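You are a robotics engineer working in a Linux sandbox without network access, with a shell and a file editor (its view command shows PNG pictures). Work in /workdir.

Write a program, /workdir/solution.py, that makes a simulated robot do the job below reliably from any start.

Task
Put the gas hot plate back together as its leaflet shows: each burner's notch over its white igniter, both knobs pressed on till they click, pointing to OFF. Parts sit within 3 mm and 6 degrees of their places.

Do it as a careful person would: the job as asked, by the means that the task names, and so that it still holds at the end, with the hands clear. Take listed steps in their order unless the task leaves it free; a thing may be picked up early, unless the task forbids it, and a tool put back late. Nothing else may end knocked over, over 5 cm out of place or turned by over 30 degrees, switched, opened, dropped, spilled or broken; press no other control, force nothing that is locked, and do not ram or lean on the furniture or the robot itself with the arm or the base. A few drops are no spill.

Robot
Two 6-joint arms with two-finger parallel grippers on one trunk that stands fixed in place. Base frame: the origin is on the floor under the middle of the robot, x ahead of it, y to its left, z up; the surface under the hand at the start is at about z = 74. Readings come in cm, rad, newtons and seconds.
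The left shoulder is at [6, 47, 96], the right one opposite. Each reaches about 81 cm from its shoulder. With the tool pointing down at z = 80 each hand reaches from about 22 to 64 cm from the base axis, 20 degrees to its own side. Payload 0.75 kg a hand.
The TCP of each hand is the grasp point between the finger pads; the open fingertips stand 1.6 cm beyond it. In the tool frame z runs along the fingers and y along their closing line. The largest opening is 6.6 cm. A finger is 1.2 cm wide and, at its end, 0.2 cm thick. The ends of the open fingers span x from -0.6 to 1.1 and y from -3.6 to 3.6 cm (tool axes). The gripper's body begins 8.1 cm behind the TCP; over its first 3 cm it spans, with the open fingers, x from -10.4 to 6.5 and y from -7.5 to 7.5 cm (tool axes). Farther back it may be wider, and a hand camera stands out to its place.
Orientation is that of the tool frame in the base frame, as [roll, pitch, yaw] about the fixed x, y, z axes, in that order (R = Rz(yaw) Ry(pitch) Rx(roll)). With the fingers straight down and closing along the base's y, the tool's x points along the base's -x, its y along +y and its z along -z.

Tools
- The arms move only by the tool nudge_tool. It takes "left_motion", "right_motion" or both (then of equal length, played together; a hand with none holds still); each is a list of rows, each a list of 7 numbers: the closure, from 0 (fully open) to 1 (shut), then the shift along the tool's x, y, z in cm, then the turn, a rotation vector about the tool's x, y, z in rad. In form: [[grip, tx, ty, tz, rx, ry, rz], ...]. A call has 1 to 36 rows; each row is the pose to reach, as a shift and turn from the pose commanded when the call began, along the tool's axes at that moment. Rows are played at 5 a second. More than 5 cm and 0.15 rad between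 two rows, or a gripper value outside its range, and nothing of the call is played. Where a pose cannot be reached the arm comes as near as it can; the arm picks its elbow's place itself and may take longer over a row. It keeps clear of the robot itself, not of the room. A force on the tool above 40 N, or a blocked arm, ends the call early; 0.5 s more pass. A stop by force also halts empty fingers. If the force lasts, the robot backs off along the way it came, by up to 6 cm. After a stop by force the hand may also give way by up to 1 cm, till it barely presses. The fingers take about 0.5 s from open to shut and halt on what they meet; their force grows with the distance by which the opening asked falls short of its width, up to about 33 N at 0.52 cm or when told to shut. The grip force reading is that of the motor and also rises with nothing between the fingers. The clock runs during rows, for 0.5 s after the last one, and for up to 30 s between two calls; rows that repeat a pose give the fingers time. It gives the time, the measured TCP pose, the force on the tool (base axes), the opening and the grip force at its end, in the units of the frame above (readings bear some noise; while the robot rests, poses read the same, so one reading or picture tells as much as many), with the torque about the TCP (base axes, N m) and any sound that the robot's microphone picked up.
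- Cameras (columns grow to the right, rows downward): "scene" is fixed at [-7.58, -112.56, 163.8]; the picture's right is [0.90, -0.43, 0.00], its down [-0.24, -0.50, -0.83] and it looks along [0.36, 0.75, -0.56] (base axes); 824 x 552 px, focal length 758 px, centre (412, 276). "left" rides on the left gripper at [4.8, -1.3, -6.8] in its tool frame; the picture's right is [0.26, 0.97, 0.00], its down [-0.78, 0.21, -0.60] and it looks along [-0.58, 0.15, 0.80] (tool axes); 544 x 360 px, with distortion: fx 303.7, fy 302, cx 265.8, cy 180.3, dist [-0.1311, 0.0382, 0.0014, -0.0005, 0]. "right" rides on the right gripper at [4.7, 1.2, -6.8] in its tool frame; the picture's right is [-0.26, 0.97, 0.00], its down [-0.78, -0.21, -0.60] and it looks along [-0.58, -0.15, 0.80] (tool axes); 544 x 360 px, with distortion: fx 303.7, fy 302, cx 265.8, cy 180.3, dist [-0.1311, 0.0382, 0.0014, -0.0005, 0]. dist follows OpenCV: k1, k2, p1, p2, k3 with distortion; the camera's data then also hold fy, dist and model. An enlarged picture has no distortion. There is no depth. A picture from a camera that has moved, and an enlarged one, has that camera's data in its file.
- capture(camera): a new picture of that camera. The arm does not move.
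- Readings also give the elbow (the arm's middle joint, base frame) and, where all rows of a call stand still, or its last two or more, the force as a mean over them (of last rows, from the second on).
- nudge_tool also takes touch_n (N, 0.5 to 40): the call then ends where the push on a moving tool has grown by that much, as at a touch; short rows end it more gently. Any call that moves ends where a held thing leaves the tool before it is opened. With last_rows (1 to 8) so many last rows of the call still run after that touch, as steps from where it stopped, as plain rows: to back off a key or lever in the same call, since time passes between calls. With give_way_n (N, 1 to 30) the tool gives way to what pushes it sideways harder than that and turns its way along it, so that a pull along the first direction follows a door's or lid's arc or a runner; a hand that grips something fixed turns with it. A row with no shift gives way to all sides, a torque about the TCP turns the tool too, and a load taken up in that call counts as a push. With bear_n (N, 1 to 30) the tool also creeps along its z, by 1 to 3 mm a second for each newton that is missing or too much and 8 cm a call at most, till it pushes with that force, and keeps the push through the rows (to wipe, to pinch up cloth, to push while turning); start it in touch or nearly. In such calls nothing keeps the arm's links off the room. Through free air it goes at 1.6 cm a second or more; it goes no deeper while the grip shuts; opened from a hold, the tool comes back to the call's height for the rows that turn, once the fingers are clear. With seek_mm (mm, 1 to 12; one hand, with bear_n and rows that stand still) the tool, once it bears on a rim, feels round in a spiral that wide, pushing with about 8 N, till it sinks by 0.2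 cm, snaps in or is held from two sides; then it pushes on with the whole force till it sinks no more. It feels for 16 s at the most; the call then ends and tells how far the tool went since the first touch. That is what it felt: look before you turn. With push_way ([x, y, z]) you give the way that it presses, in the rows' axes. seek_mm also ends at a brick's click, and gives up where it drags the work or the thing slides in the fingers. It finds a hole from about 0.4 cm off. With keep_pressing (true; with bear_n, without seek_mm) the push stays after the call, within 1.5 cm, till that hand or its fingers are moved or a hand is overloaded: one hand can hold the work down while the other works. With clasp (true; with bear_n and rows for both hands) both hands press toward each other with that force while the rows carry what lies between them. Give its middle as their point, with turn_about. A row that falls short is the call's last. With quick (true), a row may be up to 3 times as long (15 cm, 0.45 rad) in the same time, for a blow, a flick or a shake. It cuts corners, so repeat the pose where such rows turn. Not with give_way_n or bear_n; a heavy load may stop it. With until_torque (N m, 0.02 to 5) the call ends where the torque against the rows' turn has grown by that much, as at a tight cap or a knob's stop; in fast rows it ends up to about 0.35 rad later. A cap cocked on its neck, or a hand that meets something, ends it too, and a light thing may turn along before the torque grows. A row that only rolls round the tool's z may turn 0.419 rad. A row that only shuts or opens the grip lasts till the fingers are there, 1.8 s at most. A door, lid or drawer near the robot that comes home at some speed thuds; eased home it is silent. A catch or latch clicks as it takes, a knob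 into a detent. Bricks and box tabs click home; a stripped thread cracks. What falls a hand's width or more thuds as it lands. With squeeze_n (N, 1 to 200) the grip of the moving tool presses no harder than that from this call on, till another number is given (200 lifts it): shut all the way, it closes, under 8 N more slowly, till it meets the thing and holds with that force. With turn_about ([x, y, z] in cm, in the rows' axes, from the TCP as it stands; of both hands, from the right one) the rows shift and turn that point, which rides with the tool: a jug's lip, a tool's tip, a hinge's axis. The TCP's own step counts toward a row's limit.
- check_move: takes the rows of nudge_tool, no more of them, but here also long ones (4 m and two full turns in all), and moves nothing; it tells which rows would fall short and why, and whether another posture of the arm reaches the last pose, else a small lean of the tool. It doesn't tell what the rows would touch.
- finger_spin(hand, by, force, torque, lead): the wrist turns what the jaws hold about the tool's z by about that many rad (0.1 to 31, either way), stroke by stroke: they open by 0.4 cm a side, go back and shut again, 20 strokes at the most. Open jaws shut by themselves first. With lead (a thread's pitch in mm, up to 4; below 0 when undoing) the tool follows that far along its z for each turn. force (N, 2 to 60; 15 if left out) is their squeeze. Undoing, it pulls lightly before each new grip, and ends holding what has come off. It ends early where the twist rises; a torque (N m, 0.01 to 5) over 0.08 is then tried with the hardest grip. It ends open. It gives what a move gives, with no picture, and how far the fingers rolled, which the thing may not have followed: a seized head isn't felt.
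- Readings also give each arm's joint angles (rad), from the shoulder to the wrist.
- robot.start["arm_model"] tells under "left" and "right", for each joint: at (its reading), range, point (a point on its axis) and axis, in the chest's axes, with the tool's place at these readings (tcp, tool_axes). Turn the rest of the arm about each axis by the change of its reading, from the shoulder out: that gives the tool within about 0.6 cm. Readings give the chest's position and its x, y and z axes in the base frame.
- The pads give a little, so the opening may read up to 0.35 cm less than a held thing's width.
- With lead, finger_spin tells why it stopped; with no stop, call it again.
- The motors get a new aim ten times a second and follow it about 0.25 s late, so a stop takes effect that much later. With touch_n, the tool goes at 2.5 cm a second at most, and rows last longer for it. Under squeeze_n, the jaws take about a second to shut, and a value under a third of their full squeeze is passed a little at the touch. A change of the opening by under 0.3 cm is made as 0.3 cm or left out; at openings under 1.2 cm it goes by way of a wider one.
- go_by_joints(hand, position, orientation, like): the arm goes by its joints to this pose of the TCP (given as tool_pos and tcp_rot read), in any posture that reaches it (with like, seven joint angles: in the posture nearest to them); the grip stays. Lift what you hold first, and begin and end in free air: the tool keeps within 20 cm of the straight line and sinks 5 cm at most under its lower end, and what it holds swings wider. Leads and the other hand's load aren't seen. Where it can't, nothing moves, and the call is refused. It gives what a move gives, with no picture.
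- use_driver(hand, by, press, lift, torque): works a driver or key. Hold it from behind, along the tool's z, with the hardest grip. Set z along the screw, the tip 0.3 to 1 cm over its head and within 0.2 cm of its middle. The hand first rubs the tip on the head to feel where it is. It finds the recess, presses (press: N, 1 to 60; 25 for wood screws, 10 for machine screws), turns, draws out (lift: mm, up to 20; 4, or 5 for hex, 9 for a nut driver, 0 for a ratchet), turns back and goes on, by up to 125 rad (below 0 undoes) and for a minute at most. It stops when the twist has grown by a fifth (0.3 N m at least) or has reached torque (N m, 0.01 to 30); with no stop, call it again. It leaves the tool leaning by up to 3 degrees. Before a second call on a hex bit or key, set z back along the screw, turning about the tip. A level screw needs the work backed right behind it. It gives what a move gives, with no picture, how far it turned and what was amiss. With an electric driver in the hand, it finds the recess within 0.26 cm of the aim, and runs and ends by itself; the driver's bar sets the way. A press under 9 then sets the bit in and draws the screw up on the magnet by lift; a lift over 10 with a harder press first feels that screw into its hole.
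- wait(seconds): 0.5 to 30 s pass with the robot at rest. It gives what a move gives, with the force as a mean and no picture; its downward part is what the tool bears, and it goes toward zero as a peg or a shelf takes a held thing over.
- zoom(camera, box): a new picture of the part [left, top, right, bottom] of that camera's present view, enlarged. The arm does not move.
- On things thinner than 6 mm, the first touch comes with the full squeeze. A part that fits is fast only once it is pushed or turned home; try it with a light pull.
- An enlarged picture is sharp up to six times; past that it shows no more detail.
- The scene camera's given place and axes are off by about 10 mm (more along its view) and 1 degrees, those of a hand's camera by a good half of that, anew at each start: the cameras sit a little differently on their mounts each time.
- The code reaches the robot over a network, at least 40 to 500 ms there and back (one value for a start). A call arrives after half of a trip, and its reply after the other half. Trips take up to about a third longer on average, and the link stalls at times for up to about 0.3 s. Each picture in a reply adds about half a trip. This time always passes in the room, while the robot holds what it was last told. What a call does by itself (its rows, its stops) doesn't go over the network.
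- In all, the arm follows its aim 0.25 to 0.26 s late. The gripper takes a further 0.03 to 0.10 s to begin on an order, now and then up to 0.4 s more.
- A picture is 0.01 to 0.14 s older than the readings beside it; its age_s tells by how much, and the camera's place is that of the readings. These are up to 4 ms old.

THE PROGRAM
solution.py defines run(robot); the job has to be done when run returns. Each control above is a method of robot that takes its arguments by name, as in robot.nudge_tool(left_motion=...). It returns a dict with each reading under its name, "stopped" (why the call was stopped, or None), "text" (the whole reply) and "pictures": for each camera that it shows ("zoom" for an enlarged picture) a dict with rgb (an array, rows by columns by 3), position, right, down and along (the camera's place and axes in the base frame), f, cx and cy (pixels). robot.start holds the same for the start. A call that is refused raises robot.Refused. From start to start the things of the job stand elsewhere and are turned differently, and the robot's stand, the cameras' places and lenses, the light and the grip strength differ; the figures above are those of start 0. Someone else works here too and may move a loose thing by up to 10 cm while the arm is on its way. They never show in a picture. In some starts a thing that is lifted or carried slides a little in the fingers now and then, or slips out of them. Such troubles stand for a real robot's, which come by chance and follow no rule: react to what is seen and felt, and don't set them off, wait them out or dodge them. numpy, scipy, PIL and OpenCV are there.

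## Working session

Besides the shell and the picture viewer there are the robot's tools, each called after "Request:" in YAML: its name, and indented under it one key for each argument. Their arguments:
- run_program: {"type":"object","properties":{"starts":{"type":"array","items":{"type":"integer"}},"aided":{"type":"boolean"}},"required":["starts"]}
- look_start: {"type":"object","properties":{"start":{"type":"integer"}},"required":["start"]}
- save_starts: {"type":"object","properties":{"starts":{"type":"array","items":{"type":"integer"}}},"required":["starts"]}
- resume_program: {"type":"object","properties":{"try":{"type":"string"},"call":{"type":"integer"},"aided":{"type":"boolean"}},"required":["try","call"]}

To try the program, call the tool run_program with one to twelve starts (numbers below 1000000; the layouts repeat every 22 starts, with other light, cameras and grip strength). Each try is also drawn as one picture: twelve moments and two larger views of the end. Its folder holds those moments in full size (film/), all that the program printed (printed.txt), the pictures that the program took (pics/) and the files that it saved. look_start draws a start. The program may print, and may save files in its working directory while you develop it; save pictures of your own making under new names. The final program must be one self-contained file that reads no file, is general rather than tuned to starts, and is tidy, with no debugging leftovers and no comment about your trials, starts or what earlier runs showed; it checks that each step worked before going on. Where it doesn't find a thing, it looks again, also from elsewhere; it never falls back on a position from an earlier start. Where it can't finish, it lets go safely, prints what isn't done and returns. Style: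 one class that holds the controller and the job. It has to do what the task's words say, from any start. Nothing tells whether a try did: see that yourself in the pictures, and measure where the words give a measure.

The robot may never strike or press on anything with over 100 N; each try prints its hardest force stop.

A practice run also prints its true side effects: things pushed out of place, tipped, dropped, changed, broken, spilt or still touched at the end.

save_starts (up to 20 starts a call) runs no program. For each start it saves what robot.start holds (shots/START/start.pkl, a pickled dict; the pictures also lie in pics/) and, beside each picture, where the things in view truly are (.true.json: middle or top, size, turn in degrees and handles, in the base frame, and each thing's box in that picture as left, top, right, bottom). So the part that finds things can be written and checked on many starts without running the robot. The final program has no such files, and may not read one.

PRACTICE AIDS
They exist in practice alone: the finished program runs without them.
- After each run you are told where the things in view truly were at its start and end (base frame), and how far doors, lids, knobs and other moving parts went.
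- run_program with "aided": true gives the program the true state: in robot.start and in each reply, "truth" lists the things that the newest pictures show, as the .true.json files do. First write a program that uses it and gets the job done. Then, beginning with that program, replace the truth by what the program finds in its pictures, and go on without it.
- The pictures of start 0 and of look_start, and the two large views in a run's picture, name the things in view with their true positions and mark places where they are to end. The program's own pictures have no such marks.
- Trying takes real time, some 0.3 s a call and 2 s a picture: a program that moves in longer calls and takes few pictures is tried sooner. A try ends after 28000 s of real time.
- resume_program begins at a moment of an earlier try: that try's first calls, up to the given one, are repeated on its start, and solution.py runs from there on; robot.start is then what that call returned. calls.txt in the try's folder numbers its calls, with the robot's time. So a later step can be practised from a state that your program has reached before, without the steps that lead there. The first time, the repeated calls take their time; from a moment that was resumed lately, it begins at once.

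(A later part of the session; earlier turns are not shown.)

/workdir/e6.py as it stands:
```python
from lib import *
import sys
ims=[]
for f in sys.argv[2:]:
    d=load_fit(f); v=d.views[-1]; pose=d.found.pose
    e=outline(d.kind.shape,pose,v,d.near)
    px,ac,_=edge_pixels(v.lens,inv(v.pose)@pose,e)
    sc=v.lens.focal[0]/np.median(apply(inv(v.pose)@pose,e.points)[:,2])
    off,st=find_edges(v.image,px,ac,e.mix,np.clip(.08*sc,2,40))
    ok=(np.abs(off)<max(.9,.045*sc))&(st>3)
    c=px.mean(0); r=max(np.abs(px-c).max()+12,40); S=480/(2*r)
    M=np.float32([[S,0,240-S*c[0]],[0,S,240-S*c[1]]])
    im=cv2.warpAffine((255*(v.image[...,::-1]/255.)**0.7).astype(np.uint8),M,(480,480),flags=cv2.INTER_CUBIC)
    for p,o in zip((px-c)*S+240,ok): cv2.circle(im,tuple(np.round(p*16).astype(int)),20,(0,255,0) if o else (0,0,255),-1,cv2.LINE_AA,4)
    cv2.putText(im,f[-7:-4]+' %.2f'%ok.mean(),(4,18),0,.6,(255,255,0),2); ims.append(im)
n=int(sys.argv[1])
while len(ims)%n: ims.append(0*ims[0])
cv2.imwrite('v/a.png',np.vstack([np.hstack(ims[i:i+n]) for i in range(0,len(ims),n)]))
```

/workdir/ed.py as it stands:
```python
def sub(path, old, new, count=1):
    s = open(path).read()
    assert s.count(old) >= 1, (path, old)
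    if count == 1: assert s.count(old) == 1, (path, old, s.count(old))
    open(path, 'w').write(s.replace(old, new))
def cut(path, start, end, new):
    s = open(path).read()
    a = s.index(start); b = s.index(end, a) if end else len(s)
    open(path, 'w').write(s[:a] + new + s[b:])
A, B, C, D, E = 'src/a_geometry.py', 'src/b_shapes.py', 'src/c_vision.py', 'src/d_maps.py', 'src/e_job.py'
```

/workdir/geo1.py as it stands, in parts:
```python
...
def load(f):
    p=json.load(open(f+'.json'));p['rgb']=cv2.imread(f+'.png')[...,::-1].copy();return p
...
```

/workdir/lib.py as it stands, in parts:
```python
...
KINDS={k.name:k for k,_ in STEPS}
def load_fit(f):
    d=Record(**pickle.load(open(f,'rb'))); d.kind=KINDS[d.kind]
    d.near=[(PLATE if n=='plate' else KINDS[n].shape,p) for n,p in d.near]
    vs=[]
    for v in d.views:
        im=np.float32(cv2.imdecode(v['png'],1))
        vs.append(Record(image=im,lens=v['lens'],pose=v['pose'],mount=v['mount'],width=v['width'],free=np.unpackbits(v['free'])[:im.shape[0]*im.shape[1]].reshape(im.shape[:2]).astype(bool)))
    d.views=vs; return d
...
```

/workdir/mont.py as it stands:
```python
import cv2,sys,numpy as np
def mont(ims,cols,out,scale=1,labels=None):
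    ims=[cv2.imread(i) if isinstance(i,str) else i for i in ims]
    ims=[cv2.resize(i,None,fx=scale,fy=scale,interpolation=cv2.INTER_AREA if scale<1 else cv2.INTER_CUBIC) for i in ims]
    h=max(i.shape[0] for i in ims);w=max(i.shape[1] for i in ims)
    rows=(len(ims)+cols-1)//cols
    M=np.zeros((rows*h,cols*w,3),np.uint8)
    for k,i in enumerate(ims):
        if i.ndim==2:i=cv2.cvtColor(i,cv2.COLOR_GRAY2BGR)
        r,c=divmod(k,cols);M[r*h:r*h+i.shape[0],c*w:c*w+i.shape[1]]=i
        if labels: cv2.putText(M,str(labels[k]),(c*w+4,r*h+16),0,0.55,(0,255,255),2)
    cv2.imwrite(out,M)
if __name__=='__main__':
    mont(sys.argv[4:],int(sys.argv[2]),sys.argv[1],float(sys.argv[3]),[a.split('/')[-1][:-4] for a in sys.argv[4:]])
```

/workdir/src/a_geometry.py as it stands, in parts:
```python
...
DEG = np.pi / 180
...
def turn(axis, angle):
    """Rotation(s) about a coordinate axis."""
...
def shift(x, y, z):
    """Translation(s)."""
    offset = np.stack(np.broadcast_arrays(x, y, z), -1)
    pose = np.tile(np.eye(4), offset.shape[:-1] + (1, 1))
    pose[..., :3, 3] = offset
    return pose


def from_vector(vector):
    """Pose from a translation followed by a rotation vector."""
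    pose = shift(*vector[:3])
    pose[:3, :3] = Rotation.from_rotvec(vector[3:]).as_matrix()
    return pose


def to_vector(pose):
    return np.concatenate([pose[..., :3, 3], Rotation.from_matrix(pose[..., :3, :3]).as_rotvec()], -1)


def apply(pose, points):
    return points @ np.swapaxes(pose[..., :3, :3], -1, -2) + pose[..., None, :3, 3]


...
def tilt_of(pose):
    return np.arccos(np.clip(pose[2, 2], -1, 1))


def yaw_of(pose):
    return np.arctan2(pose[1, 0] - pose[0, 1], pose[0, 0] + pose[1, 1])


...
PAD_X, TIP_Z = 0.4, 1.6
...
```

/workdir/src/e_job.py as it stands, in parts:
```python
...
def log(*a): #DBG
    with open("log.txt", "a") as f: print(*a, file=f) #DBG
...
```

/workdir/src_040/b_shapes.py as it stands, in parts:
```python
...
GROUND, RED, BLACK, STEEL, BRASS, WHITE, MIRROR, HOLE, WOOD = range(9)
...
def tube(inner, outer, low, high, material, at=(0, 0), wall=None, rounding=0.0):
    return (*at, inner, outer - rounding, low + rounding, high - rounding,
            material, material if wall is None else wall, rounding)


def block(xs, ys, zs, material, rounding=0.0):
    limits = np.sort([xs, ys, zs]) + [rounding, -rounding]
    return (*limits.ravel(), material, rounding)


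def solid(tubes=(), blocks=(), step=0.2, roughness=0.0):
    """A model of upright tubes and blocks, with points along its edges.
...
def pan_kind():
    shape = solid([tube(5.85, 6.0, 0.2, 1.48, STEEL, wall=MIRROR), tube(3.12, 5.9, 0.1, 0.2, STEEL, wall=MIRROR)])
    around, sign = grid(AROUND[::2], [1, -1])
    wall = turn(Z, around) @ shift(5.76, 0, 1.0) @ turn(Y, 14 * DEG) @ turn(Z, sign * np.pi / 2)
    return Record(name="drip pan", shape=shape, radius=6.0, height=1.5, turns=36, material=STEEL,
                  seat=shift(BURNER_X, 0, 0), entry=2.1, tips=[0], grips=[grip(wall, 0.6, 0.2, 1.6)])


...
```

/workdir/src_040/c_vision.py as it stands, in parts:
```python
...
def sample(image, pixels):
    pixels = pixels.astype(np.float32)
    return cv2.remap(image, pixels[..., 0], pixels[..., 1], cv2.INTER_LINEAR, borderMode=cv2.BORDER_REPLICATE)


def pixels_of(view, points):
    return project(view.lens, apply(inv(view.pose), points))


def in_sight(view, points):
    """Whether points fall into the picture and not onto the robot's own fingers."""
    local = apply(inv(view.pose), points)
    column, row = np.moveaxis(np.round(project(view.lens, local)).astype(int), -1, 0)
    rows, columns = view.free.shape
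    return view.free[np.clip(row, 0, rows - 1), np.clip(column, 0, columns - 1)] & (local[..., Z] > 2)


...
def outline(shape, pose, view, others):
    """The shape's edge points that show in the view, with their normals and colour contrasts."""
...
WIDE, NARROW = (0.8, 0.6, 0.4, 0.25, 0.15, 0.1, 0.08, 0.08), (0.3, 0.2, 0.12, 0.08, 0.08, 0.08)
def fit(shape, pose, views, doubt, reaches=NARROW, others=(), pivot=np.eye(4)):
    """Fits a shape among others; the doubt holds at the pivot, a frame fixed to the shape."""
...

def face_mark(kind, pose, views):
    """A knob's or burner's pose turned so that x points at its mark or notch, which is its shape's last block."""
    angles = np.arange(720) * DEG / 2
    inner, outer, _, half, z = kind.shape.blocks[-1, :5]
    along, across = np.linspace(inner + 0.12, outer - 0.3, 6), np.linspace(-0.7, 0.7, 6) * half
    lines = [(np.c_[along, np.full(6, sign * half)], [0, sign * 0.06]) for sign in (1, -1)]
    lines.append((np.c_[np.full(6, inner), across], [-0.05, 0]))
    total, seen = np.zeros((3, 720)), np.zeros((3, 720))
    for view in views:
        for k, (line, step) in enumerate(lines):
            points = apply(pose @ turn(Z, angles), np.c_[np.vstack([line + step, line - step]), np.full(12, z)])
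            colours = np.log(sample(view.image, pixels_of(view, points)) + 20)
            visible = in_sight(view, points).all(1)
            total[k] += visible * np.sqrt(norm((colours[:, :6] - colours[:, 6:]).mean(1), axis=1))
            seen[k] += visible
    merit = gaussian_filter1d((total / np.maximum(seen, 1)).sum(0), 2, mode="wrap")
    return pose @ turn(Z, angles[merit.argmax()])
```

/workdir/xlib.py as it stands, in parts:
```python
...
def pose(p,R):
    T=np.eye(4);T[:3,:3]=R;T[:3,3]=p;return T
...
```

View /workdir/v/a.png

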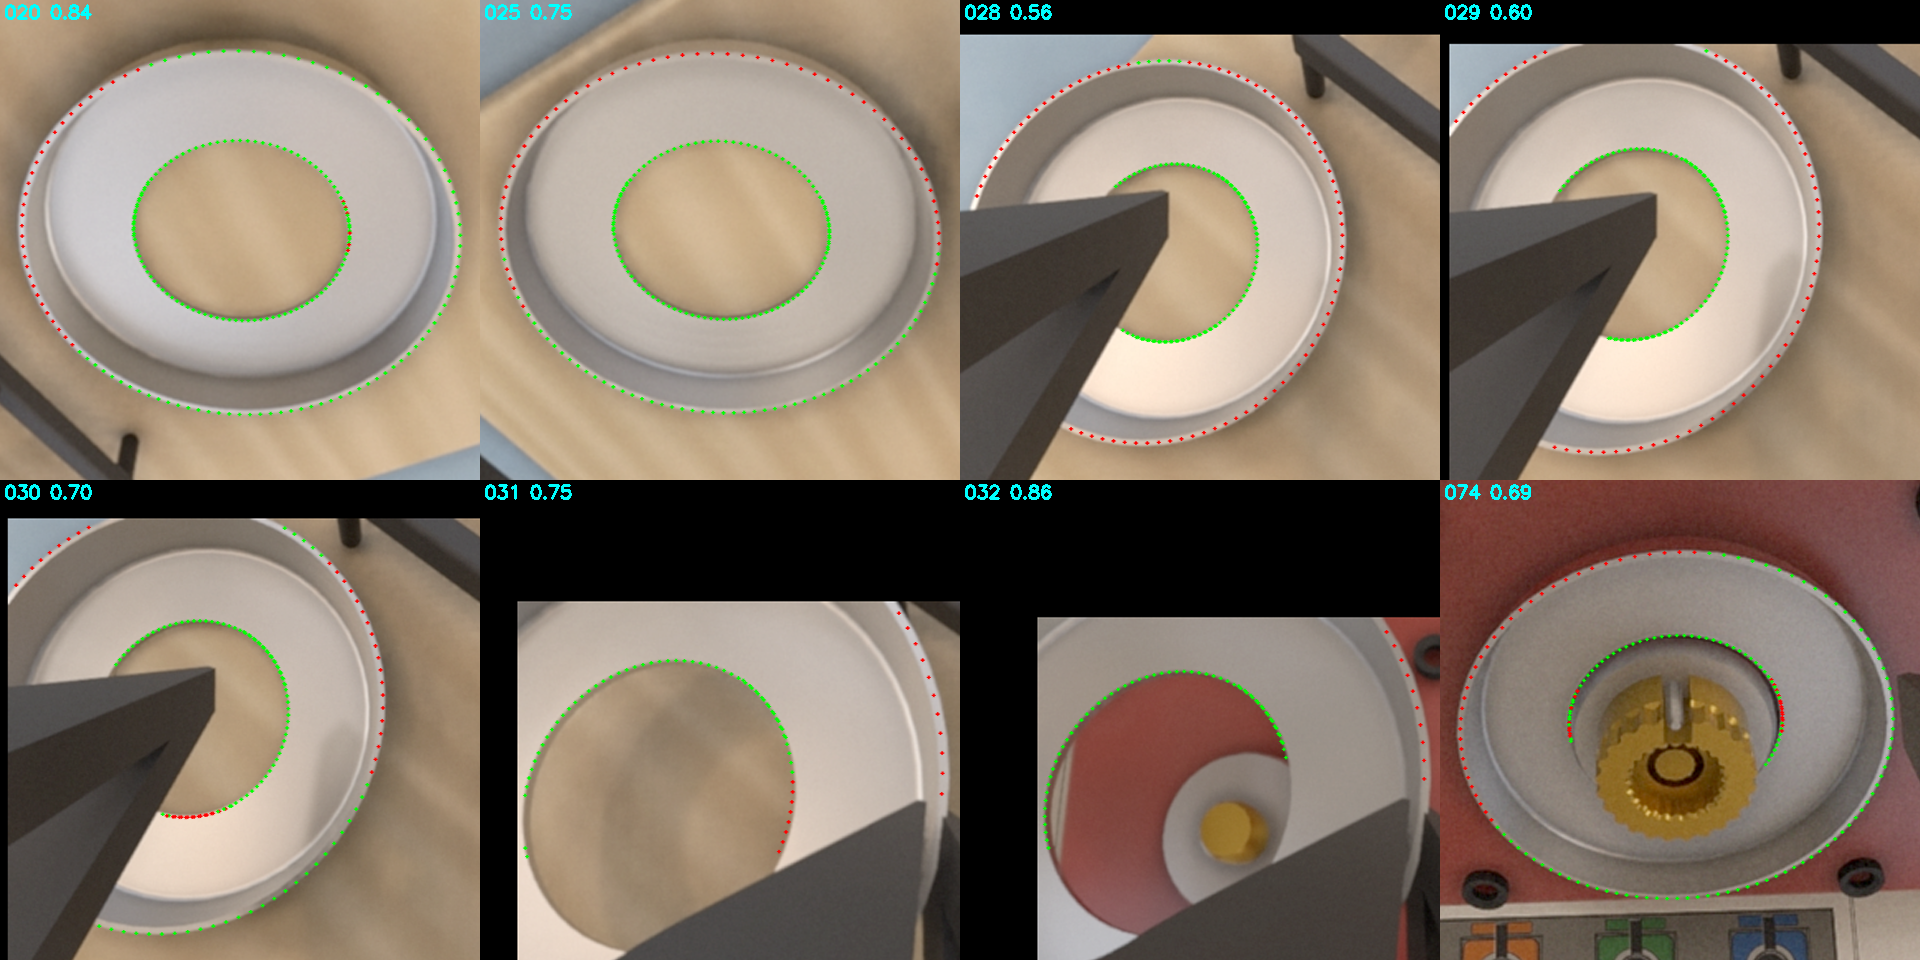

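```bash
cd /workdir; cat > m1.py <<'EOF'
from lib import *
import sys
fits=[]
for run in sorted(glob.glob('runs/035_*')+glob.glob('runs/040_*')):
    for f in sorted(glob.glob(run+'/fit*.pkl')):
        raw=pickle.load(open(f,'rb'))
        if raw['kind']=='drip pan' and raw['found'].score>.5: fits.append((f,len(raw['views']),raw['doubt'][0]))
two=[load_fit(f) for f,n,d in fits if n==2 and d==0.3][::2]
one=[load_fit(f) for f,n,d in fits if n==1 and d==0.3][::4]
held=[load_fit(f) for f,n,d in fits if n==1 and d==0.2][::5]
print(len(two),len(one),len(held))
def trial(ro,h,ri,lo,hi,rnd):
    shape=solid([tube(5.85,ro,0.2,h,STEEL,wall=MIRROR,rounding=rnd),tube(ri,5.9,lo,hi,STEEL,wall=MIRROR)])
    out=[]
    for grp in (two,one,held):
        r=[fit(shape,d.found.pose,d.views,d.doubt,NARROW,d.near,d.pivot) for d in grp]
        s=np.array([x.score for x in r]); dz=np.mean([x.pose[2,3]-d.found.pose[2,3] for x,d in zip(r,grp)])
        out.append(f"{s.mean():.3f}/{s.min():.2f} dz{dz:+.2f}")
    print((ro,h,ri,lo,hi,rnd),*out,flush=True)
for a in eval(sys.argv[1]): trial(*a)
EOF
(python m1.py "[(6.0,1.48,3.12,.1,.2,0),(6.05,1.48,3.12,.1,.2,0),(6.1,1.48,3.12,.1,.2,0),(6.15,1.48,3.12,.1,.2,0),(6.1,1.48,3.12,.1,.2,.06)]" > o1.txt & python m1.py "[(6.05,1.58,3.12,.1,.2,0),(6.1,1.58,3.12,.1,.2,0),(6.1,1.38,3.12,.1,.2,0),(6.05,1.48,3.08,.1,.2,0),(6.1,1.48,3.16,.1,.2,0)]" > o2.txt; wait); cat o1.txt o2.txt
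```

```text
21 25 21
(6.0, 1.48, 3.12, 0.1, 0.2, 0) 0.759/0.60 dz-0.00 0.859/0.69 dz+0.00 0.883/0.71 dz-0.00
(6.05, 1.48, 3.12, 0.1, 0.2, 0) 0.832/0.37 dz-0.07 0.924/0.78 dz-0.06 0.922/0.63 dz-0.04
(6.1, 1.48, 3.12, 0.1, 0.2, 0) 0.587/0.31 dz-0.13 0.810/0.58 dz-0.09 0.768/0.51 dz-0.03
(6.15, 1.48, 3.12, 0.1, 0.2, 0) 0.476/0.27 dz-0.14 0.563/0.50 dz-0.03 0.670/0.46 dz-0.03
(6.1, 1.48, 3.12, 0.1, 0.2, 0.06) 0.662/0.31 dz-0.11 0.824/0.62 dz-0.09 0.683/0.40 dz-0.02
21 25 21
(6.05, 1.58, 3.12, 0.1, 0.2, 0) 0.684/0.43 dz-0.16 0.765/0.65 dz-0.03 0.757/0.54 dz-0.05
(6.1, 1.58, 3.12, 0.1, 0.2, 0) 0.531/0.33 dz-0.13 0.710/0.62 dz-0.05 0.720/0.50 dz-0.02
(6.1, 1.38, 3.12, 0.1, 0.2, 0) 0.709/0.38 dz-0.07 0.800/0.56 dz-0.05 0.821/0.59 dz-0.02
(6.05, 1.48, 3.08, 0.1, 0.2, 0) 0.734/0.63 dz-0.04 0.711/0.55 dz-0.04 0.765/0.54 dz-0.01
(6.1, 1.48, 3.16, 0.1, 0.2, 0) 0.533/0.31 dz-0.14 0.910/0.67 dz-0.15 0.896/0.68 dz-0.06
```

```bash
cd /workdir; sed -i 's/def trial(ro,h,ri,lo,hi,rnd):/def trial(ro,h,ri,lo,hi,rnd,rough=0):/; s/tube(ri,5.9,lo,hi,STEEL,wall=MIRROR)\])/tube(ri,5.9,lo,hi,STEEL,wall=MIRROR)],roughness=rough)/; s/print((ro,h,ri,lo,hi,rnd)/print((ro,h,ri,lo,hi,rnd,rough)/' m1.py
(python m1.py "[(6.03,1.48,3.12,.1,.2,0),(6.03,1.43,3.12,.1,.2,0),(6.03,1.38,3.12,.1,.2,0),(6.05,1.38,3.12,.1,.2,0),(6.03,1.43,3.14,.1,.2,0),(6.03,1.43,3.12,.1,.15,0)]" > o1.txt & python m1.py "[(6.03,1.48,3.12,.1,.2,0,.04),(6.03,1.43,3.12,.1,.2,0,.04),(6.0,1.43,3.12,.1,.2,0,.04),(6.03,1.43,3.12,.1,.2,0,.025),(6.03,1.43,3.14,.1,.2,0,.025),(6.03,1.43,3.12,.05,.15,0,.025)]" > o2.txt; wait); cat o1.txt o2.txt
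```

```text
21 25 21
(6.03, 1.48, 3.12, 0.1, 0.2, 0, 0) 0.853/0.67 dz-0.04 0.918/0.75 dz-0.03 0.913/0.67 dz-0.02
(6.03, 1.43, 3.12, 0.1, 0.2, 0, 0) 0.859/0.64 dz-0.00 0.920/0.79 dz+0.00 0.932/0.75 dz-0.01
(6.03, 1.38, 3.12, 0.1, 0.2, 0, 0) 0.820/0.60 dz+0.04 0.859/0.71 dz+0.03 0.875/0.66 dz+0.02
(6.05, 1.38, 3.12, 0.1, 0.2, 0, 0) 0.825/0.65 dz+0.00 0.863/0.73 dz+0.00 0.870/0.61 dz+0.00
(6.03, 1.43, 3.14, 0.1, 0.2, 0, 0) 0.752/0.62 dz-0.01 0.843/0.62 dz-0.01 0.916/0.73 dz-0.01
(6.03, 1.43, 3.12, 0.1, 0.15, 0, 0) 0.852/0.67 dz+0.01 0.901/0.72 dz+0.01 0.887/0.60 dz+0.00
21 25 21
(6.03, 1.48, 3.12, 0.1, 0.2, 0, 0.04) 0.951/0.84 dz-0.03 0.932/0.79 dz-0.02 0.955/0.74 dz-0.01
(6.03, 1.43, 3.12, 0.1, 0.2, 0, 0.04) 0.951/0.84 dz-0.00 0.931/0.79 dz+0.00 0.956/0.75 dz+0.00
(6.0, 1.43, 3.12, 0.1, 0.2, 0, 0.04) 0.941/0.84 dz+0.04 0.930/0.79 dz+0.03 0.942/0.75 dz+0.01
(6.03, 1.43, 3.12, 0.1, 0.2, 0, 0.025) 0.940/0.84 dz-0.00 0.931/0.79 dz+0.00 0.957/0.75 dz-0.00
(6.03, 1.43, 3.14, 0.1, 0.2, 0, 0.025) 0.927/0.79 dz-0.01 0.927/0.79 dz-0.01 0.943/0.75 dz-0.00
(6.03, 1.43, 3.12, 0.05, 0.15, 0, 0.025) 0.937/0.84 dz+0.01 0.931/0.79 dz+0.02 0.959/0.74 dz+0.03
```

```bash
cd /workdir; python - <<'EOF'
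from ed import *
sub(B, """    shape = solid([tube(5.85, 6.0, 0.2, 1.48, STEEL, wall=MIRROR), tube(3.12, 5.9, 0.1, 0.2, STEEL, wall=MIRROR)])
""", """    shape = solid([tube(5.85, 6.03, 0.2, 1.43, STEEL, wall=MIRROR), tube(3.12, 5.9, 0.1, 0.2, STEEL, wall=MIRROR)],
                  roughness=0.03)
""")
EOF
grep -E "\] (large burner|grate) 0\.[4-6]" runs/040_start{6,9,14}/log.txt | cut -c10-130; awk '/== large burner/{n++} n==1' runs/040_start6/log.txt | sed 's/ err .*//' | head -48 | cut -c1-120 | awk '{$1=$1};1'
```

```text
start6/log.txt:      [fit51] large burner 0.66 113 n4 [65.35  5.94 83.73] tilt 2.6 yaw -179.7
start6/log.txt:      [fit52] large burner 0.47 81 n8 [64.94  6.21 85.53] tilt 2.2 yaw 179.4
start6/log.txt:      [fit60] large burner 0.68 117 n4 [65.17  6.09 83.37] tilt 0.6 yaw -179.9
start6/log.txt:      [fit61] large burner 0.68 117 n4 [65.24  6.   83.56] tilt 0.2 yaw 180.0
start6/log.txt:      [fit104] grate 0.44 94 n8 [65.24  6.27 84.73] tilt 0.4 yaw 90.2
start9/log.txt:      [fit130] grate 0.69 448 n2 [ 53.51 -14.47  81.03] tilt 0.4 yaw 90.0
start9/log.txt:      [fit131] grate 0.69 445 n1 [ 53.5  -14.49  81.01] tilt 0.0 yaw 90.0
start14/log.txt:      [fit111] grate 0.66 506 n2 [ 59.52 -47.79  74.99] tilt 0.2 yaw 52.9
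start14/log.txt:      [fit112] grate 0.68 502 n1 [ 59.45 -47.78  75.07] tilt 0.1 yaw 53.0
== large burner 9.5 1098.8
[fit41] large burner 0.86 349 n1 [51.66 20.92 75.07] tilt 0.8 yaw 177.9
[fit42] large burner 0.87 350 n1 [51.67 20.93 75.07] tilt 0.0 yaw 177.8
plan cost 8.6 left w5.6 lean 43 None [8.6 inf]
[fit43] large burner 0.87 172 n1 [51.67 20.92 75.08] tilt 0.0 yaw 177.8
[fit44] large burner 0.81 160 n1 [51.68 20.92 75.1 ] tilt 0.0 yaw 177.8
settle 0 miss 0.28 h 0.50
[fit45] large burner 0.85 168 n1 [51.67 20.94 75.11] tilt 0.0 yaw 177.8
settle 1 miss 0.17 h 0.19
[fit46] large burner 0.86 169 n1 [51.66 20.94 75.12] tilt 0.0 yaw 177.8
settle 2 miss 0.05 h 0.10
lower 0.14 [-0.28 0.03 -0.18] [-6.2, 3.7, 6.2]
at grasp [-0.251 0.217 0.012 -0.002 -0.002 0.001]
width 5.54
[fit47] large burner 0.90 156 n1 [51.86 20.72 78.24] tilt 0.3 yaw 177.7
held width 5.54 [ 0.309 0.01 -0.035 -0. 0.002 -0.004]
place tip 3 [0.53 1.05 0.82 0.54 0.6 2.38]
[fit48] large burner 0.82 141 n1 [65.16 6.22 86.1 ] tilt 2.5 yaw 180.0
held width 5.54 [ 0.296 0.009 -0.026 0. 0.002 -0.005]
plate 0.90 215 [ 0.031 0.024 0.022 0. 0. -0.001]
[fit49] large burner 0.76 131 n4 [65.22 6.06 83.72] tilt 2.7 yaw 179.4
held width 5.54 [ 0.313 0.006 -0.038 0. 0.003 -0.005]
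plate 0.85 90 [ 0.024 0.007 0.02 0. 0. -0. ]
settle 0 miss 0.12 h -0.21
[fit50] large burner 0.76 132 n4 [65.24 6.11 83.89] tilt 2.8 yaw 179.9
held width 5.54 [ 0.31 0.007 -0.037 0. 0.003 -0.004]
plate 0.82 93 [0.03 0.003 0.031 0. 0. 0.001]
settle 1 miss 0.13 h -0.05
[fit51] large burner 0.66 113 n4 [65.35 5.94 83.73] tilt 2.6 yaw -179.7
held width 5.48 [ 0.32 0.011 0.012 -0. 0.002 -0.002]
plate 0.79 85 [ 0.046 -0.013 0.027 0. 0. 0. ]
settle 2 miss 0.07 h -0.21
lower 0.31 [ 0.02 -0.17 0.88] [-8.8, 5.4, 8.0]
lower -0.46 [ 0.19 -0.22 0.76] [-9.2, 5.4, 10.3]
lower -0.51 [ 0.21 -0.22 0.74] [-4.2, 3.6, 10.1]
NOT IN
place tip 3 [0.53 1.05 0.82 0.54 0.6 2.38]
[fit52] large burner 0.47 81 n8 [64.94 6.21 85.53] tilt 2.2 yaw 179.4
TROUBLE the large burner has slipped
settle 0 miss 0.15 h 0.21
lower -0.09 [-0.17 0.05 0.2 ] [-6.0, 8.2, 7.3]
lower -0.29 [-0.13 0.03 0.07] [-8.5, 11.4, 8.7]
[fit53] large burner 0.90 363 n1 [46.86 7.03 75.15] tilt 1.0 yaw -109.9
[fit54] large burner 0.90 362 n1 [46.85 7.01 75.15] tilt 0.0 yaw -109.9
plan cost 6.1 left w5.6 lean 43 None [6.1 inf]
[fit55] large burner 0.92 182 n1 [46.83 6.97 75.15] tilt 0.0 yaw -110.0
[fit56] large burner 0.91 179 n1 [46.82 6.96 75.16] tilt 0.0 yaw -110.1
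settle 0 miss 0.10 h 0.32
```

```bash
cd /workdir; python e6.py 4 runs/040_start6/fit0{50,51,52,61}.pkl runs/040_start6/fit104.pkl runs/040_start6/fit103.pkl runs/040_start9/fit130.pkl runs/040_start14/fit111.pkl; grep -n "fit100" -A32 runs/040_start6/log.txt | sed 's/ err .*//' | cut -c1-120 | awk '{$1=$1};1'
```

```text
371: [fit100] grate 0.92 674 n1 [68.08 30.69 75.17] tilt 0.1 yaw 86.9
372- plan cost 9.4 left w3.6 lean 40 None [ 9.4 30.6 inf inf]
373- [fit101] grate 0.92 266 n1 [68.08 30.67 75.2 ] tilt 0.1 yaw 87.0
374- [fit102] grate 0.93 242 n1 [68.08 30.65 75.22] tilt 0.2 yaw 86.9
375- settle 0 miss 0.13 h 0.29
376- lower -0.13 [ 0.03 -0.01 0.03] [-0.3, -0.8, 5.0]
377- at grasp [ 0.041 0.012 -0.006 0.004 -0.005 0.001]
378- width 3.57
379- [fit103] grate 0.95 195 n1 [68.08 30.94 78.31] tilt 0.4 yaw 86.7
380- held width 3.57 [-0.09 0.022 -0.04 -0.002 -0.004 0.002]
381- place tip 0 [ 0.69 1.01 0.78 -0.59 0.85 -2.15]
382- [fit104] grate 0.44 94 n8 [65.24 6.27 84.73] tilt 0.4 yaw 90.2
383- TROUBLE the grate has slipped
384- lower 0.25 [-0.01 -0.03 1.01] [-2.6, 2.4, 2.6]
385- lower -0.37 [-0.04 -0.25 0.52] [5.3, -5.5, 3.3]
386- [fit105] grate 0.86 540 n1 [65.32 6.03 80.83] tilt 0.1 yaw 89.7
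387- [fit106] grate 0.86 541 n1 [65.32 6.02 80.83] tilt 0.0 yaw 89.7
388- plate 0.79 754 [ 0.028 -0.008 0.007 0.001 -0. -0.001]
389- seat error [ 0.03 -0.02 -0.04] tilt 0.0 yaw -0.3
390-== grate -9.5 2002.0
391- [fit107] grate 0.98 713 n1 [ 66.52 -36.89 75.18] tilt 0.2 yaw 74.7
392- [fit108] grate 0.98 714 n1 [ 66.52 -36.88 75.17] tilt 0.1 yaw 74.7
393- plan cost 3.0 right w3.6 lean 37 None [ inf inf 3. 26.6]
394- [fit109] grate 0.13 38 n3 [ 66.52 -36.88 75.17] tilt 0.1 yaw 74.7
395- TROUBLE the grate is no longer where it lay
396- [fit110] grate 0.20 142 n14 [ 66.52 -36.88 75.17] tilt 0.1 yaw 74.7
397- SURVEY 3 6
398- found grate 0.98 [ 57. -34.3 75.2] tilt 0 yaw 77
399- [fit111] grate 0.98 728 n1 [ 57.01 -34.32 75.24] tilt 0.3 yaw 77.2
400- [fit112] grate 0.98 727 n1 [ 57.01 -34.32 75.24] tilt 0.1 yaw 77.2
401- plan cost 2.5 right w3.6 lean 37 None [ inf inf 2.5 26.9]
402- [fit113] grate 0.98 293 n1 [ 57.07 -34.33 75.26] tilt 0.1 yaw 77.1
403- [fit114] grate 0.98 297 n1 [ 57.09 -34.34 75.25] tilt 0.1 yaw 77.1
```

View /workdir/v/a.png

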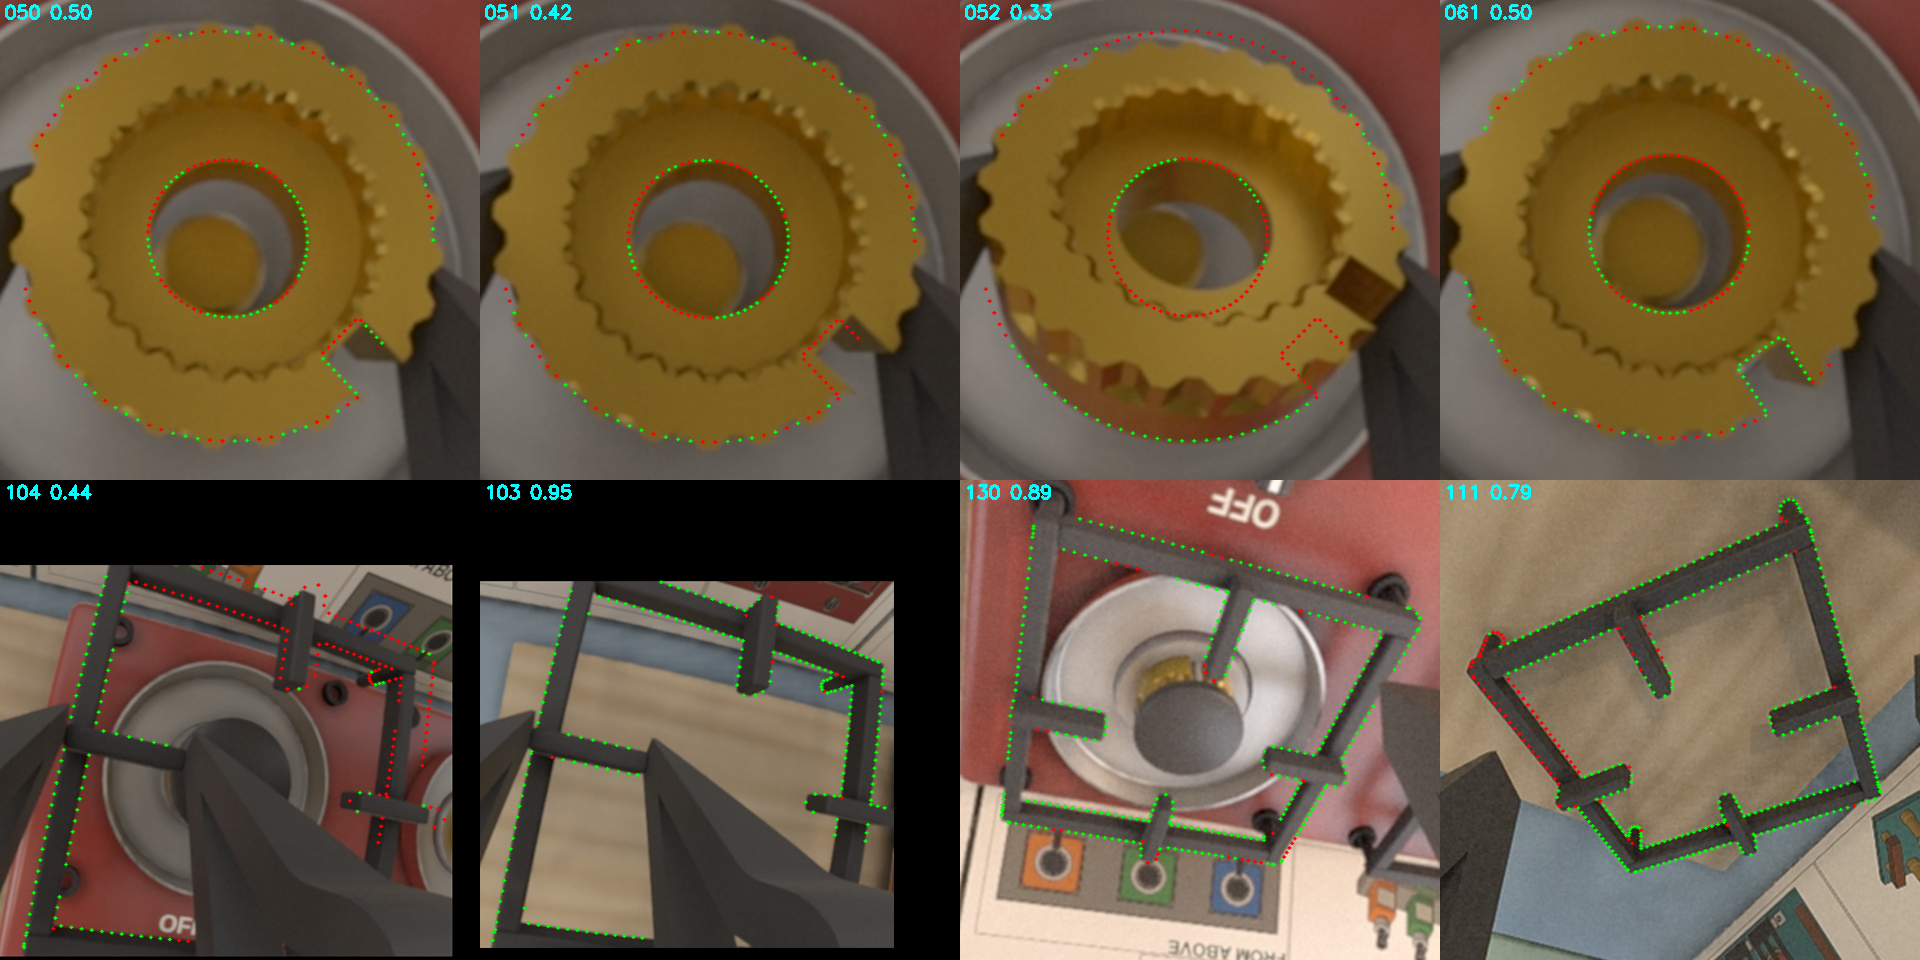

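```bash
cd /workdir; cat > m2.py <<'EOF'
from lib import *
d=load_fit('runs/040_start6/fit104.pkl'); v=d.views[0]
PAD=shift(PAD_X,0,1.0)
base=d.guess@d.pivot
for doubt in ([.2,.04,.2,.02,.025,.06],[.4,.04,.4,.05,.1,.06],[.5,.1,.5,.1,.1,.1]):
  for tip in [(0,0,0),(0,.1,0),(0,-.1,0),(0,.2,0),(0,-.2,0),(.1,0,0),(-.1,0,0),(0,0,.1),(0,0,-.1)]:
    g=base@from_vector([0,0,0,*tip])@inv(d.pivot)
    r=fit(d.kind.shape,g,d.views,doubt,WIDE,d.near,d.pivot)
    if r.score>.45: print(doubt,tip,f'{r.score:.2f}',to_vector(inv(base)@r.pose@d.pivot).round(3),f'{tilt_of(r.pose)/DEG:.1f}')
d=load_fit('runs/040_start6/fit051.pkl')
p=face_mark(d.kind,d.found.pose,d.views); r=fit(d.kind.shape,p,d.views,d.doubt,NARROW,d.near,d.pivot)
print(d.found.score,yaw_of(inv(d.found.pose)@p)/DEG,r.score,yaw_of(inv(d.found.pose)@r.pose)/DEG)
EOF
python m2.py; cat > k7.py <<'EOF'
from lib import *
import sys
for run in sys.argv[1:]:
    out=[]; n=0
    for f in sorted(glob.glob(run+'/fit*.pkl')):
        raw=pickle.load(open(f,'rb'))
        if KINDS[raw['kind']].turns!=1 or len(raw['views'])!=1: continue
        d=load_fit(f)
        if d.found.score<.4: continue
        p=face_mark(d.kind,d.found.pose,d.views); a=yaw_of(inv(d.found.pose)@p)/DEG; n+=1
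        if abs(a)>2:
            r=fit(d.kind.shape,p,d.views,d.doubt,NARROW,d.near,d.pivot)
            if r.score>d.found.score-.01: out.append(f"{f[-7:-4]}{d.kind.name[0]}{'H' if d.doubt[0]==.2 else ''}:{d.found.score:.2f}>{r.score:.2f} {a:.0f}/{yaw_of(inv(d.found.pose)@r.pose)/DEG:.0f}")
    print(run[5:],n,' | '.join(out))
EOF
python k7.py runs/035_* runs/040_*
```

```text
[0.2, 0.04, 0.2, 0.02, 0.025, 0.06] (0, 0, 0.1) 0.88 [-0.31  0.01  0.22  0.04 -0.01  0.04] 3.5
[0.4, 0.04, 0.4, 0.05, 0.1, 0.06] (0, 0, 0) 0.88 [-0.31  0.01  0.22  0.04 -0.01  0.04] 3.5
[0.4, 0.04, 0.4, 0.05, 0.1, 0.06] (0, -0.1, 0) 0.88 [-0.31  0.01  0.22  0.04 -0.01  0.04] 3.5
[0.4, 0.04, 0.4, 0.05, 0.1, 0.06] (0, -0.2, 0) 0.87 [-0.31  0.01  0.22  0.04 -0.01  0.04] 3.5
[0.4, 0.04, 0.4, 0.05, 0.1, 0.06] (0.1, 0, 0) 0.88 [-0.31  0.01  0.22  0.04 -0.01  0.04] 3.5
[0.4, 0.04, 0.4, 0.05, 0.1, 0.06] (0, 0, 0.1) 0.88 [-0.31  0.01  0.22  0.04 -0.01  0.04] 3.5
[0.5, 0.1, 0.5, 0.1, 0.1, 0.1] (0, 0, 0) 0.87 [-0.31  0.02  0.22  0.04 -0.01  0.04] 3.5
[0.5, 0.1, 0.5, 0.1, 0.1, 0.1] (0, -0.1, 0) 0.88 [-0.3   0.02  0.23  0.04 -0.01  0.04] 3.5
[0.5, 0.1, 0.5, 0.1, 0.1, 0.1] (0, -0.2, 0) 0.88 [-0.28  0.03  0.23  0.04 -0.01  0.04] 3.6
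[0.5, 0.1, 0.5, 0.1, 0.1, 0.1] (0.1, 0, 0) 0.87 [-0.31  0.02  0.22  0.04 -0.01  0.04] 3.5
[0.5, 0.1, 0.5, 0.1, 0.1, 0.1] (-0.1, 0, 0) 0.87 [-0.31  0.02  0.22  0.04 -0.01  0.04] 3.5
[0.5, 0.1, 0.5, 0.1, 0.1, 0.1] (0, 0, 0.1) 0.87 [-0.31  0.02  0.22  0.04 -0.01  0.04] 3.5
0.6569767441860465 -13.000000000000021 0.6206896551724138 -12.956715105543502
035_start1 40 
035_start11 45 011k:0.77>1.00 12/11 | 027kH:0.94>0.95 -6/-2
035_start13 38 017kH:1.00>1.00 4/1 | 018kH:0.93>0.99 4/2 | 019kH:0.96>0.99 4/2 | 020kH:0.92>0.96 4/1 | 021k:0.92>0.94 3/2
035_start6 39 
035_start7 51 023kH:0.80>0.80 2/2
035_start9 35 
040_start11 43 011kH:0.98>0.98 4/2 | 012kH:0.98>0.98 4/2
040_start14 31 
040_start20 33 014kH:0.80>0.83 -3/-1 | 015kH:0.97>0.96 -4/-1 | 017kH:0.91>0.93 -4/-1 | 018kH:0.83>0.88 -4/-1 | 060lH:0.84>0.84 18/18
040_start23 37 006kH:0.95>0.95 4/1
040_start6 39 052lH:0.47>0.50 -66/-65
040_start9 42 
```

```bash
cd /workdir; cat > m2.py <<'EOF'
from lib import *
ims=[]
for n in ('050','051'):
    d=load_fit(f'runs/040_start6/fit{n}.pkl'); v=d.views[0]
    for a in (-12,-8,-4,0,4,8):
        r=fit(d.kind.shape,d.found.pose@turn(Z,a*DEG),d.views,d.doubt,NARROW,d.near,d.pivot)
        print(n,a,f'{r.score:.2f}',f'{yaw_of(inv(d.found.pose)@r.pose)/DEG:.1f}')
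    c=pixels_of(v,apply(d.found.pose,np.array([[2.2,0,2.]])))[0]; S=9
    M=np.float32([[S,0,300-S*c[0]],[0,S,300-S*c[1]]])
    im=cv2.warpAffine((255*(v.image[...,::-1]/255.)**0.7).astype(np.uint8),M,(600,600),flags=cv2.INTER_CUBIC)
    e=outline(d.kind.shape,d.found.pose,v,d.near)
    for p in (pixels_of(v,apply(d.found.pose,e.points))-c)*S+300: cv2.circle(im,tuple(np.round(p).astype(int)),2,(0,255,0),-1)
    ims.append(im)
cv2.imwrite('v/a.png',np.hstack(ims))
EOF
python m2.py
```

```text
050 -12 0.66 -11.8
050 -8 0.68 -8.1
050 -4 0.69 -4.1
050 0 0.79 -0.0
050 4 0.71 4.0
050 8 0.65 8.1
051 -12 0.64 -12.0
051 -8 0.66 -7.9
051 -4 0.70 -4.0
051 0 0.68 0.1
051 4 0.76 3.9
051 8 0.70 8.1
```

View /workdir/v/a.png

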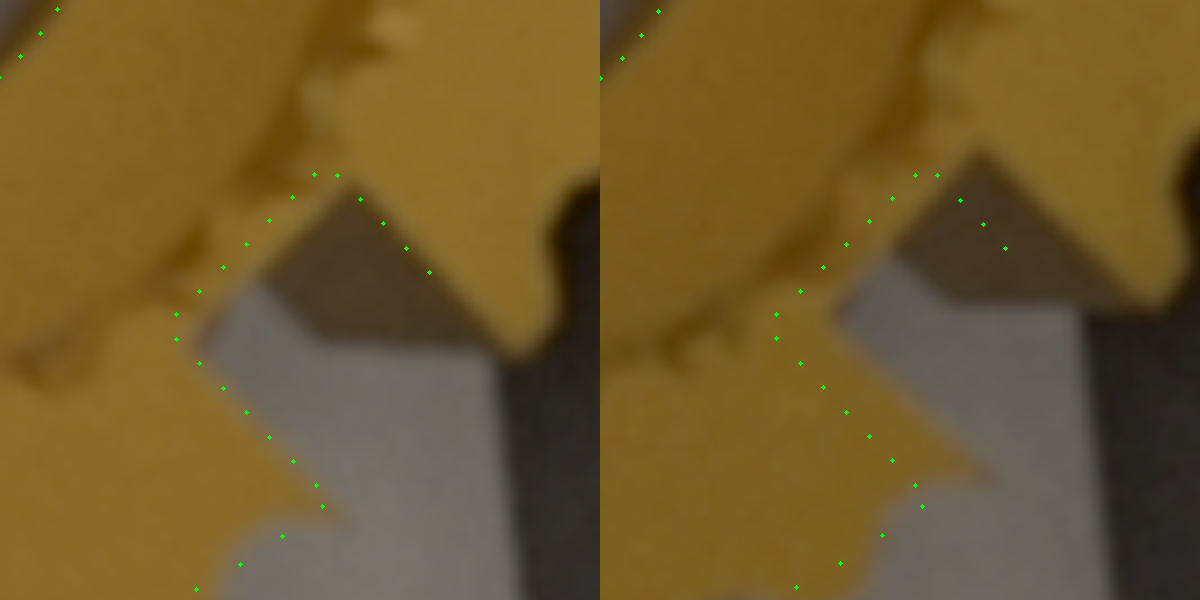

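```bash
cd /workdir; python - <<'EOF'
from ed import *
cut(C, "def face_mark(", None, '''def face_mark(kind, pose, views, span=np.pi):
    """A knob's or burner's pose, turned within the span so that x points at its mark or notch: its last block."""
    angles = np.arange(-span, span, DEG / 2)
    inner, outer, _, half, z = kind.shape.blocks[-1, :5]
    along, across = np.linspace(inner + 0.12, outer - 0.3, 6), np.linspace(-0.7, 0.7, 6) * half
    lines = [(np.c_[along, np.full(6, sign * half)], [0, sign * 0.06]) for sign in (1, -1)]
    lines.append((np.c_[np.full(6, inner), across], [-0.07, 0]))
    merit = np.zeros(len(angles))
    for line, step in lines:
        points = apply(pose @ turn(Z, angles), np.c_[np.vstack([line + step, line - step]), np.full(12, z)])
        total, seen = 0, 0
        for view in views:
            colours = np.log(sample(view.image, pixels_of(view, points)) + 20)
            visible = in_sight(view, points).reshape(-1, 2, 6, 1).all(1)
            change = (visible * (colours[:, :6] - colours[:, 6:])).sum(1) / np.maximum(visible.sum(1), 2)
            total, seen = total + np.sqrt(norm(change, axis=1)), seen + visible.any((1, 2))
        merit += total / np.maximum(seen, 1)
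    return pose @ turn(Z, angles[gaussian_filter1d(merit, 2, mode="wrap").argmax()])


''')
EOF
cat > k8.py <<'EOF'
from lib import *
import sys
for run in sys.argv[1:]:
    out=''; last=None
    for f in sorted(glob.glob(run+'/fit*.pkl')):
        raw=pickle.load(open(f,'rb'))
        if 'burner' not in raw['kind'] or raw['found'].score<.55: continue
        d=load_fit(f)
        a=yaw_of(inv(d.found.pose)@face_mark(d.kind,d.found.pose,d.views,9*DEG))/DEG
        full=yaw_of(inv(d.found.pose)@face_mark(d.kind,d.found.pose,d.views))/DEG
        tag='S' if len(d.views)==2 else 'H' if d.doubt[0]==.2 else 'T'
        if tag=='S' and d.doubt[0]==1: out+=f' |{f[-7:-4]}{d.kind.name[0]}'; continue
        out+=(f' {tag}' if tag!=last else ',')+f'{a:.1f}'.replace('.0','')+('*' if abs(full-a)>1 else ''); last=tag
    print(run[5:],out)
EOF
python k8.py runs/035_* runs/040_*
```

```text
035_start1  |056l S0 T0.5,0,0 H-0.5 |062l S-0.5 T0,0,0 H-0.5,-1,-1,-1,-1,-1 T-0.5 |074s S-1 T-0.5,-0.5 H0,0,0,0 T0.5
035_start11  |050l S-0.5 T-0.5,-0.5 H0,0,0,0,0 T0 |060s S0 T0,0,0 H0.5 |066s S0 T0.5,0.5,0 H0.5,0,0.5,0.5,0.5 T0.5
035_start13  |045l S-1 T0,0 H0.5,0,0,0,0,0 T-0.5 |057s S0 T0,-0.5,0 H0 |063s S0.5 T0,0,0 H0.5,1,0.5,0.5 T0.5
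035_start6  |049l S0.5 T0.5,0.5,0.5 H0 |055l S0.5 T0,0,0 H-0.5,-0.5,-0.5,-0.5 T0 |065s S-0.5 T0,0,0 H0,0,0 T-0.5
035_start7  |061l S0 T-0.5,0,0 H0 |067l S-0.5 T0,0,0 H0,0,0 T0.5 |076s S-0.5 T0.5,0,0.5 H0,0,0,0 T1
035_start9  |043l S-0.5 |047l,-0.5 T-0.5,-0.5 H0.5* |052l S0 T-0.5,-0.5,0 H0,-0.5,0 T-0.5 |061s S0 T-0.5,-0.5 H-1,0,-1,-0.5,-0.5 T0
040_start11  |055l S0 T0,0,0 H0,0,0,0 T0 |065s S0 T0,0,0 H0.5 |071s S-0.5 T0.5,0,0 |077s S-0.5 T-0.5,-0.5,-0.5 H-1,-1,-1,-1 T0.5 |091l S0.5 |093s,-0.5
040_start14  |041l S0 T0,0 H0,-2,-1.5,-2 T-1 |050s S0.5 T0,0,0 H-1,-1,-1,-1 T0 |064l S0 |066s,-0.5
040_start20  |046l S-1 T-0.5,0 H-4.5* |052l S0.5 T-0.5,0,0 H0.5*,-5.5,-5,-5.5 T-0.5 |062s S0 T-1,-1,-0.5 H0,-0.5,0 T0 |075l S-0.5 |077s,0
040_start23  |046l S-0.5 T0,0 H0 |051l S0 T-0.5,0 H0,-0.5,0,0,0 T-0.5 |061s S-1 T-0.5,-0.5 H0.5,1,0.5,0.5,0.5 T0 |075l S-1 |077s,-1
040_start6  |041l S0.5 T0,0,0,0 H0,0.5,0,0,4 |053l S0 T0,0 H-1,-0.5,-0.5,-0.5,-0.5 T0 |063s S-0.5 T0,0,0 H0,0,1 T-0.5 |076l S0.5 |078s,-0.5
040_start9  |055l S-0.5 T-0.5,-0.5 H0.5* |060l S0 T-0.5,0 H-0.5,-1,0,0 T0 |069s S0 T-0.5,-0.5 H-0.5,0,-0.5 T0.5 |081l S0.5 |083s,0.5
```

```bash
cd /workdir; python e6.py 4 runs/040_start20/fit0{50,57,58,60}.pkl; grep -n "fit56" -A26 runs/040_start20/log.txt | sed 's/ err .*//' | cut -c1-100 | awk '{$1=$1};1' | grep -v plate
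```

```text
214: [fit56] large burner 0.84 168 n1 [38.15 7.95 75.34] tilt 0.0 yaw 138.2
215- settle 1 miss 0.09 h 0.17
216- lower 0.04 [-0.09 -0.12 0.06] [-0.6, -1.5, 5.3]
217- at grasp [-0.052 0.076 -0.136 -0. -0.005 0.004]
218- width 5.4
219- [fit57] large burner 0.90 155 n1 [38.19 7.86 78.11] tilt 0.4 yaw 138.2
220- held width 5.4 [ 0.124 -0.03 0.046 0.001 0.006 -0.003]
221- place tip 0 [0.59 0.97 0.94 0.66 0.65 2.21]
222- [fit58] large burner 0.85 147 n1 [58.54 -1.79 85.92] tilt 0.7 yaw -179.5
223- held width 5.4 [ 0.104 -0.024 0.051 0.001 0.007 0.002]
225- [fit59] large burner 0.83 145 n1 [58.62 -1.69 83.62] tilt 0.3 yaw -179.1
226- held width 5.4 [ 0.117 -0.017 0.054 0.001 0.008 0. ]
228- settle 0 miss 0.16 h -0.29
229- [fit60] large burner 0.84 146 n1 [58.74 -1.65 83.86] tilt 0.1 yaw -179.5
230- held width 5.4 [ 0.115 -0.021 0.05 0.002 0.008 0.001]
232- settle 1 miss 0.05 h -0.08
233- lower 0.18 [-0.01 0.03 0.14] [-0.6, -2.0, 3.5]
234- lower -0.02 [0.01 0.03 0.08] [5.3, 2.8, 4.1]
235- lower -0.22 [-0.03 -0. -0.18] [6.3, 3.1, 3.8]
236- [fit61] large burner 0.92 185 n1 [58.7 -1.72 81.42] tilt 0.2 yaw -178.5
238- seat error [ 0.08 0.02 -0.16] tilt 0.3 yaw 1.0
239-== small burner -9.5 1442.4
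240- [fit62] small burner 0.82 320 n1 [ 32.95 -29.22 75.08] tilt 28.8 yaw 87.0
```

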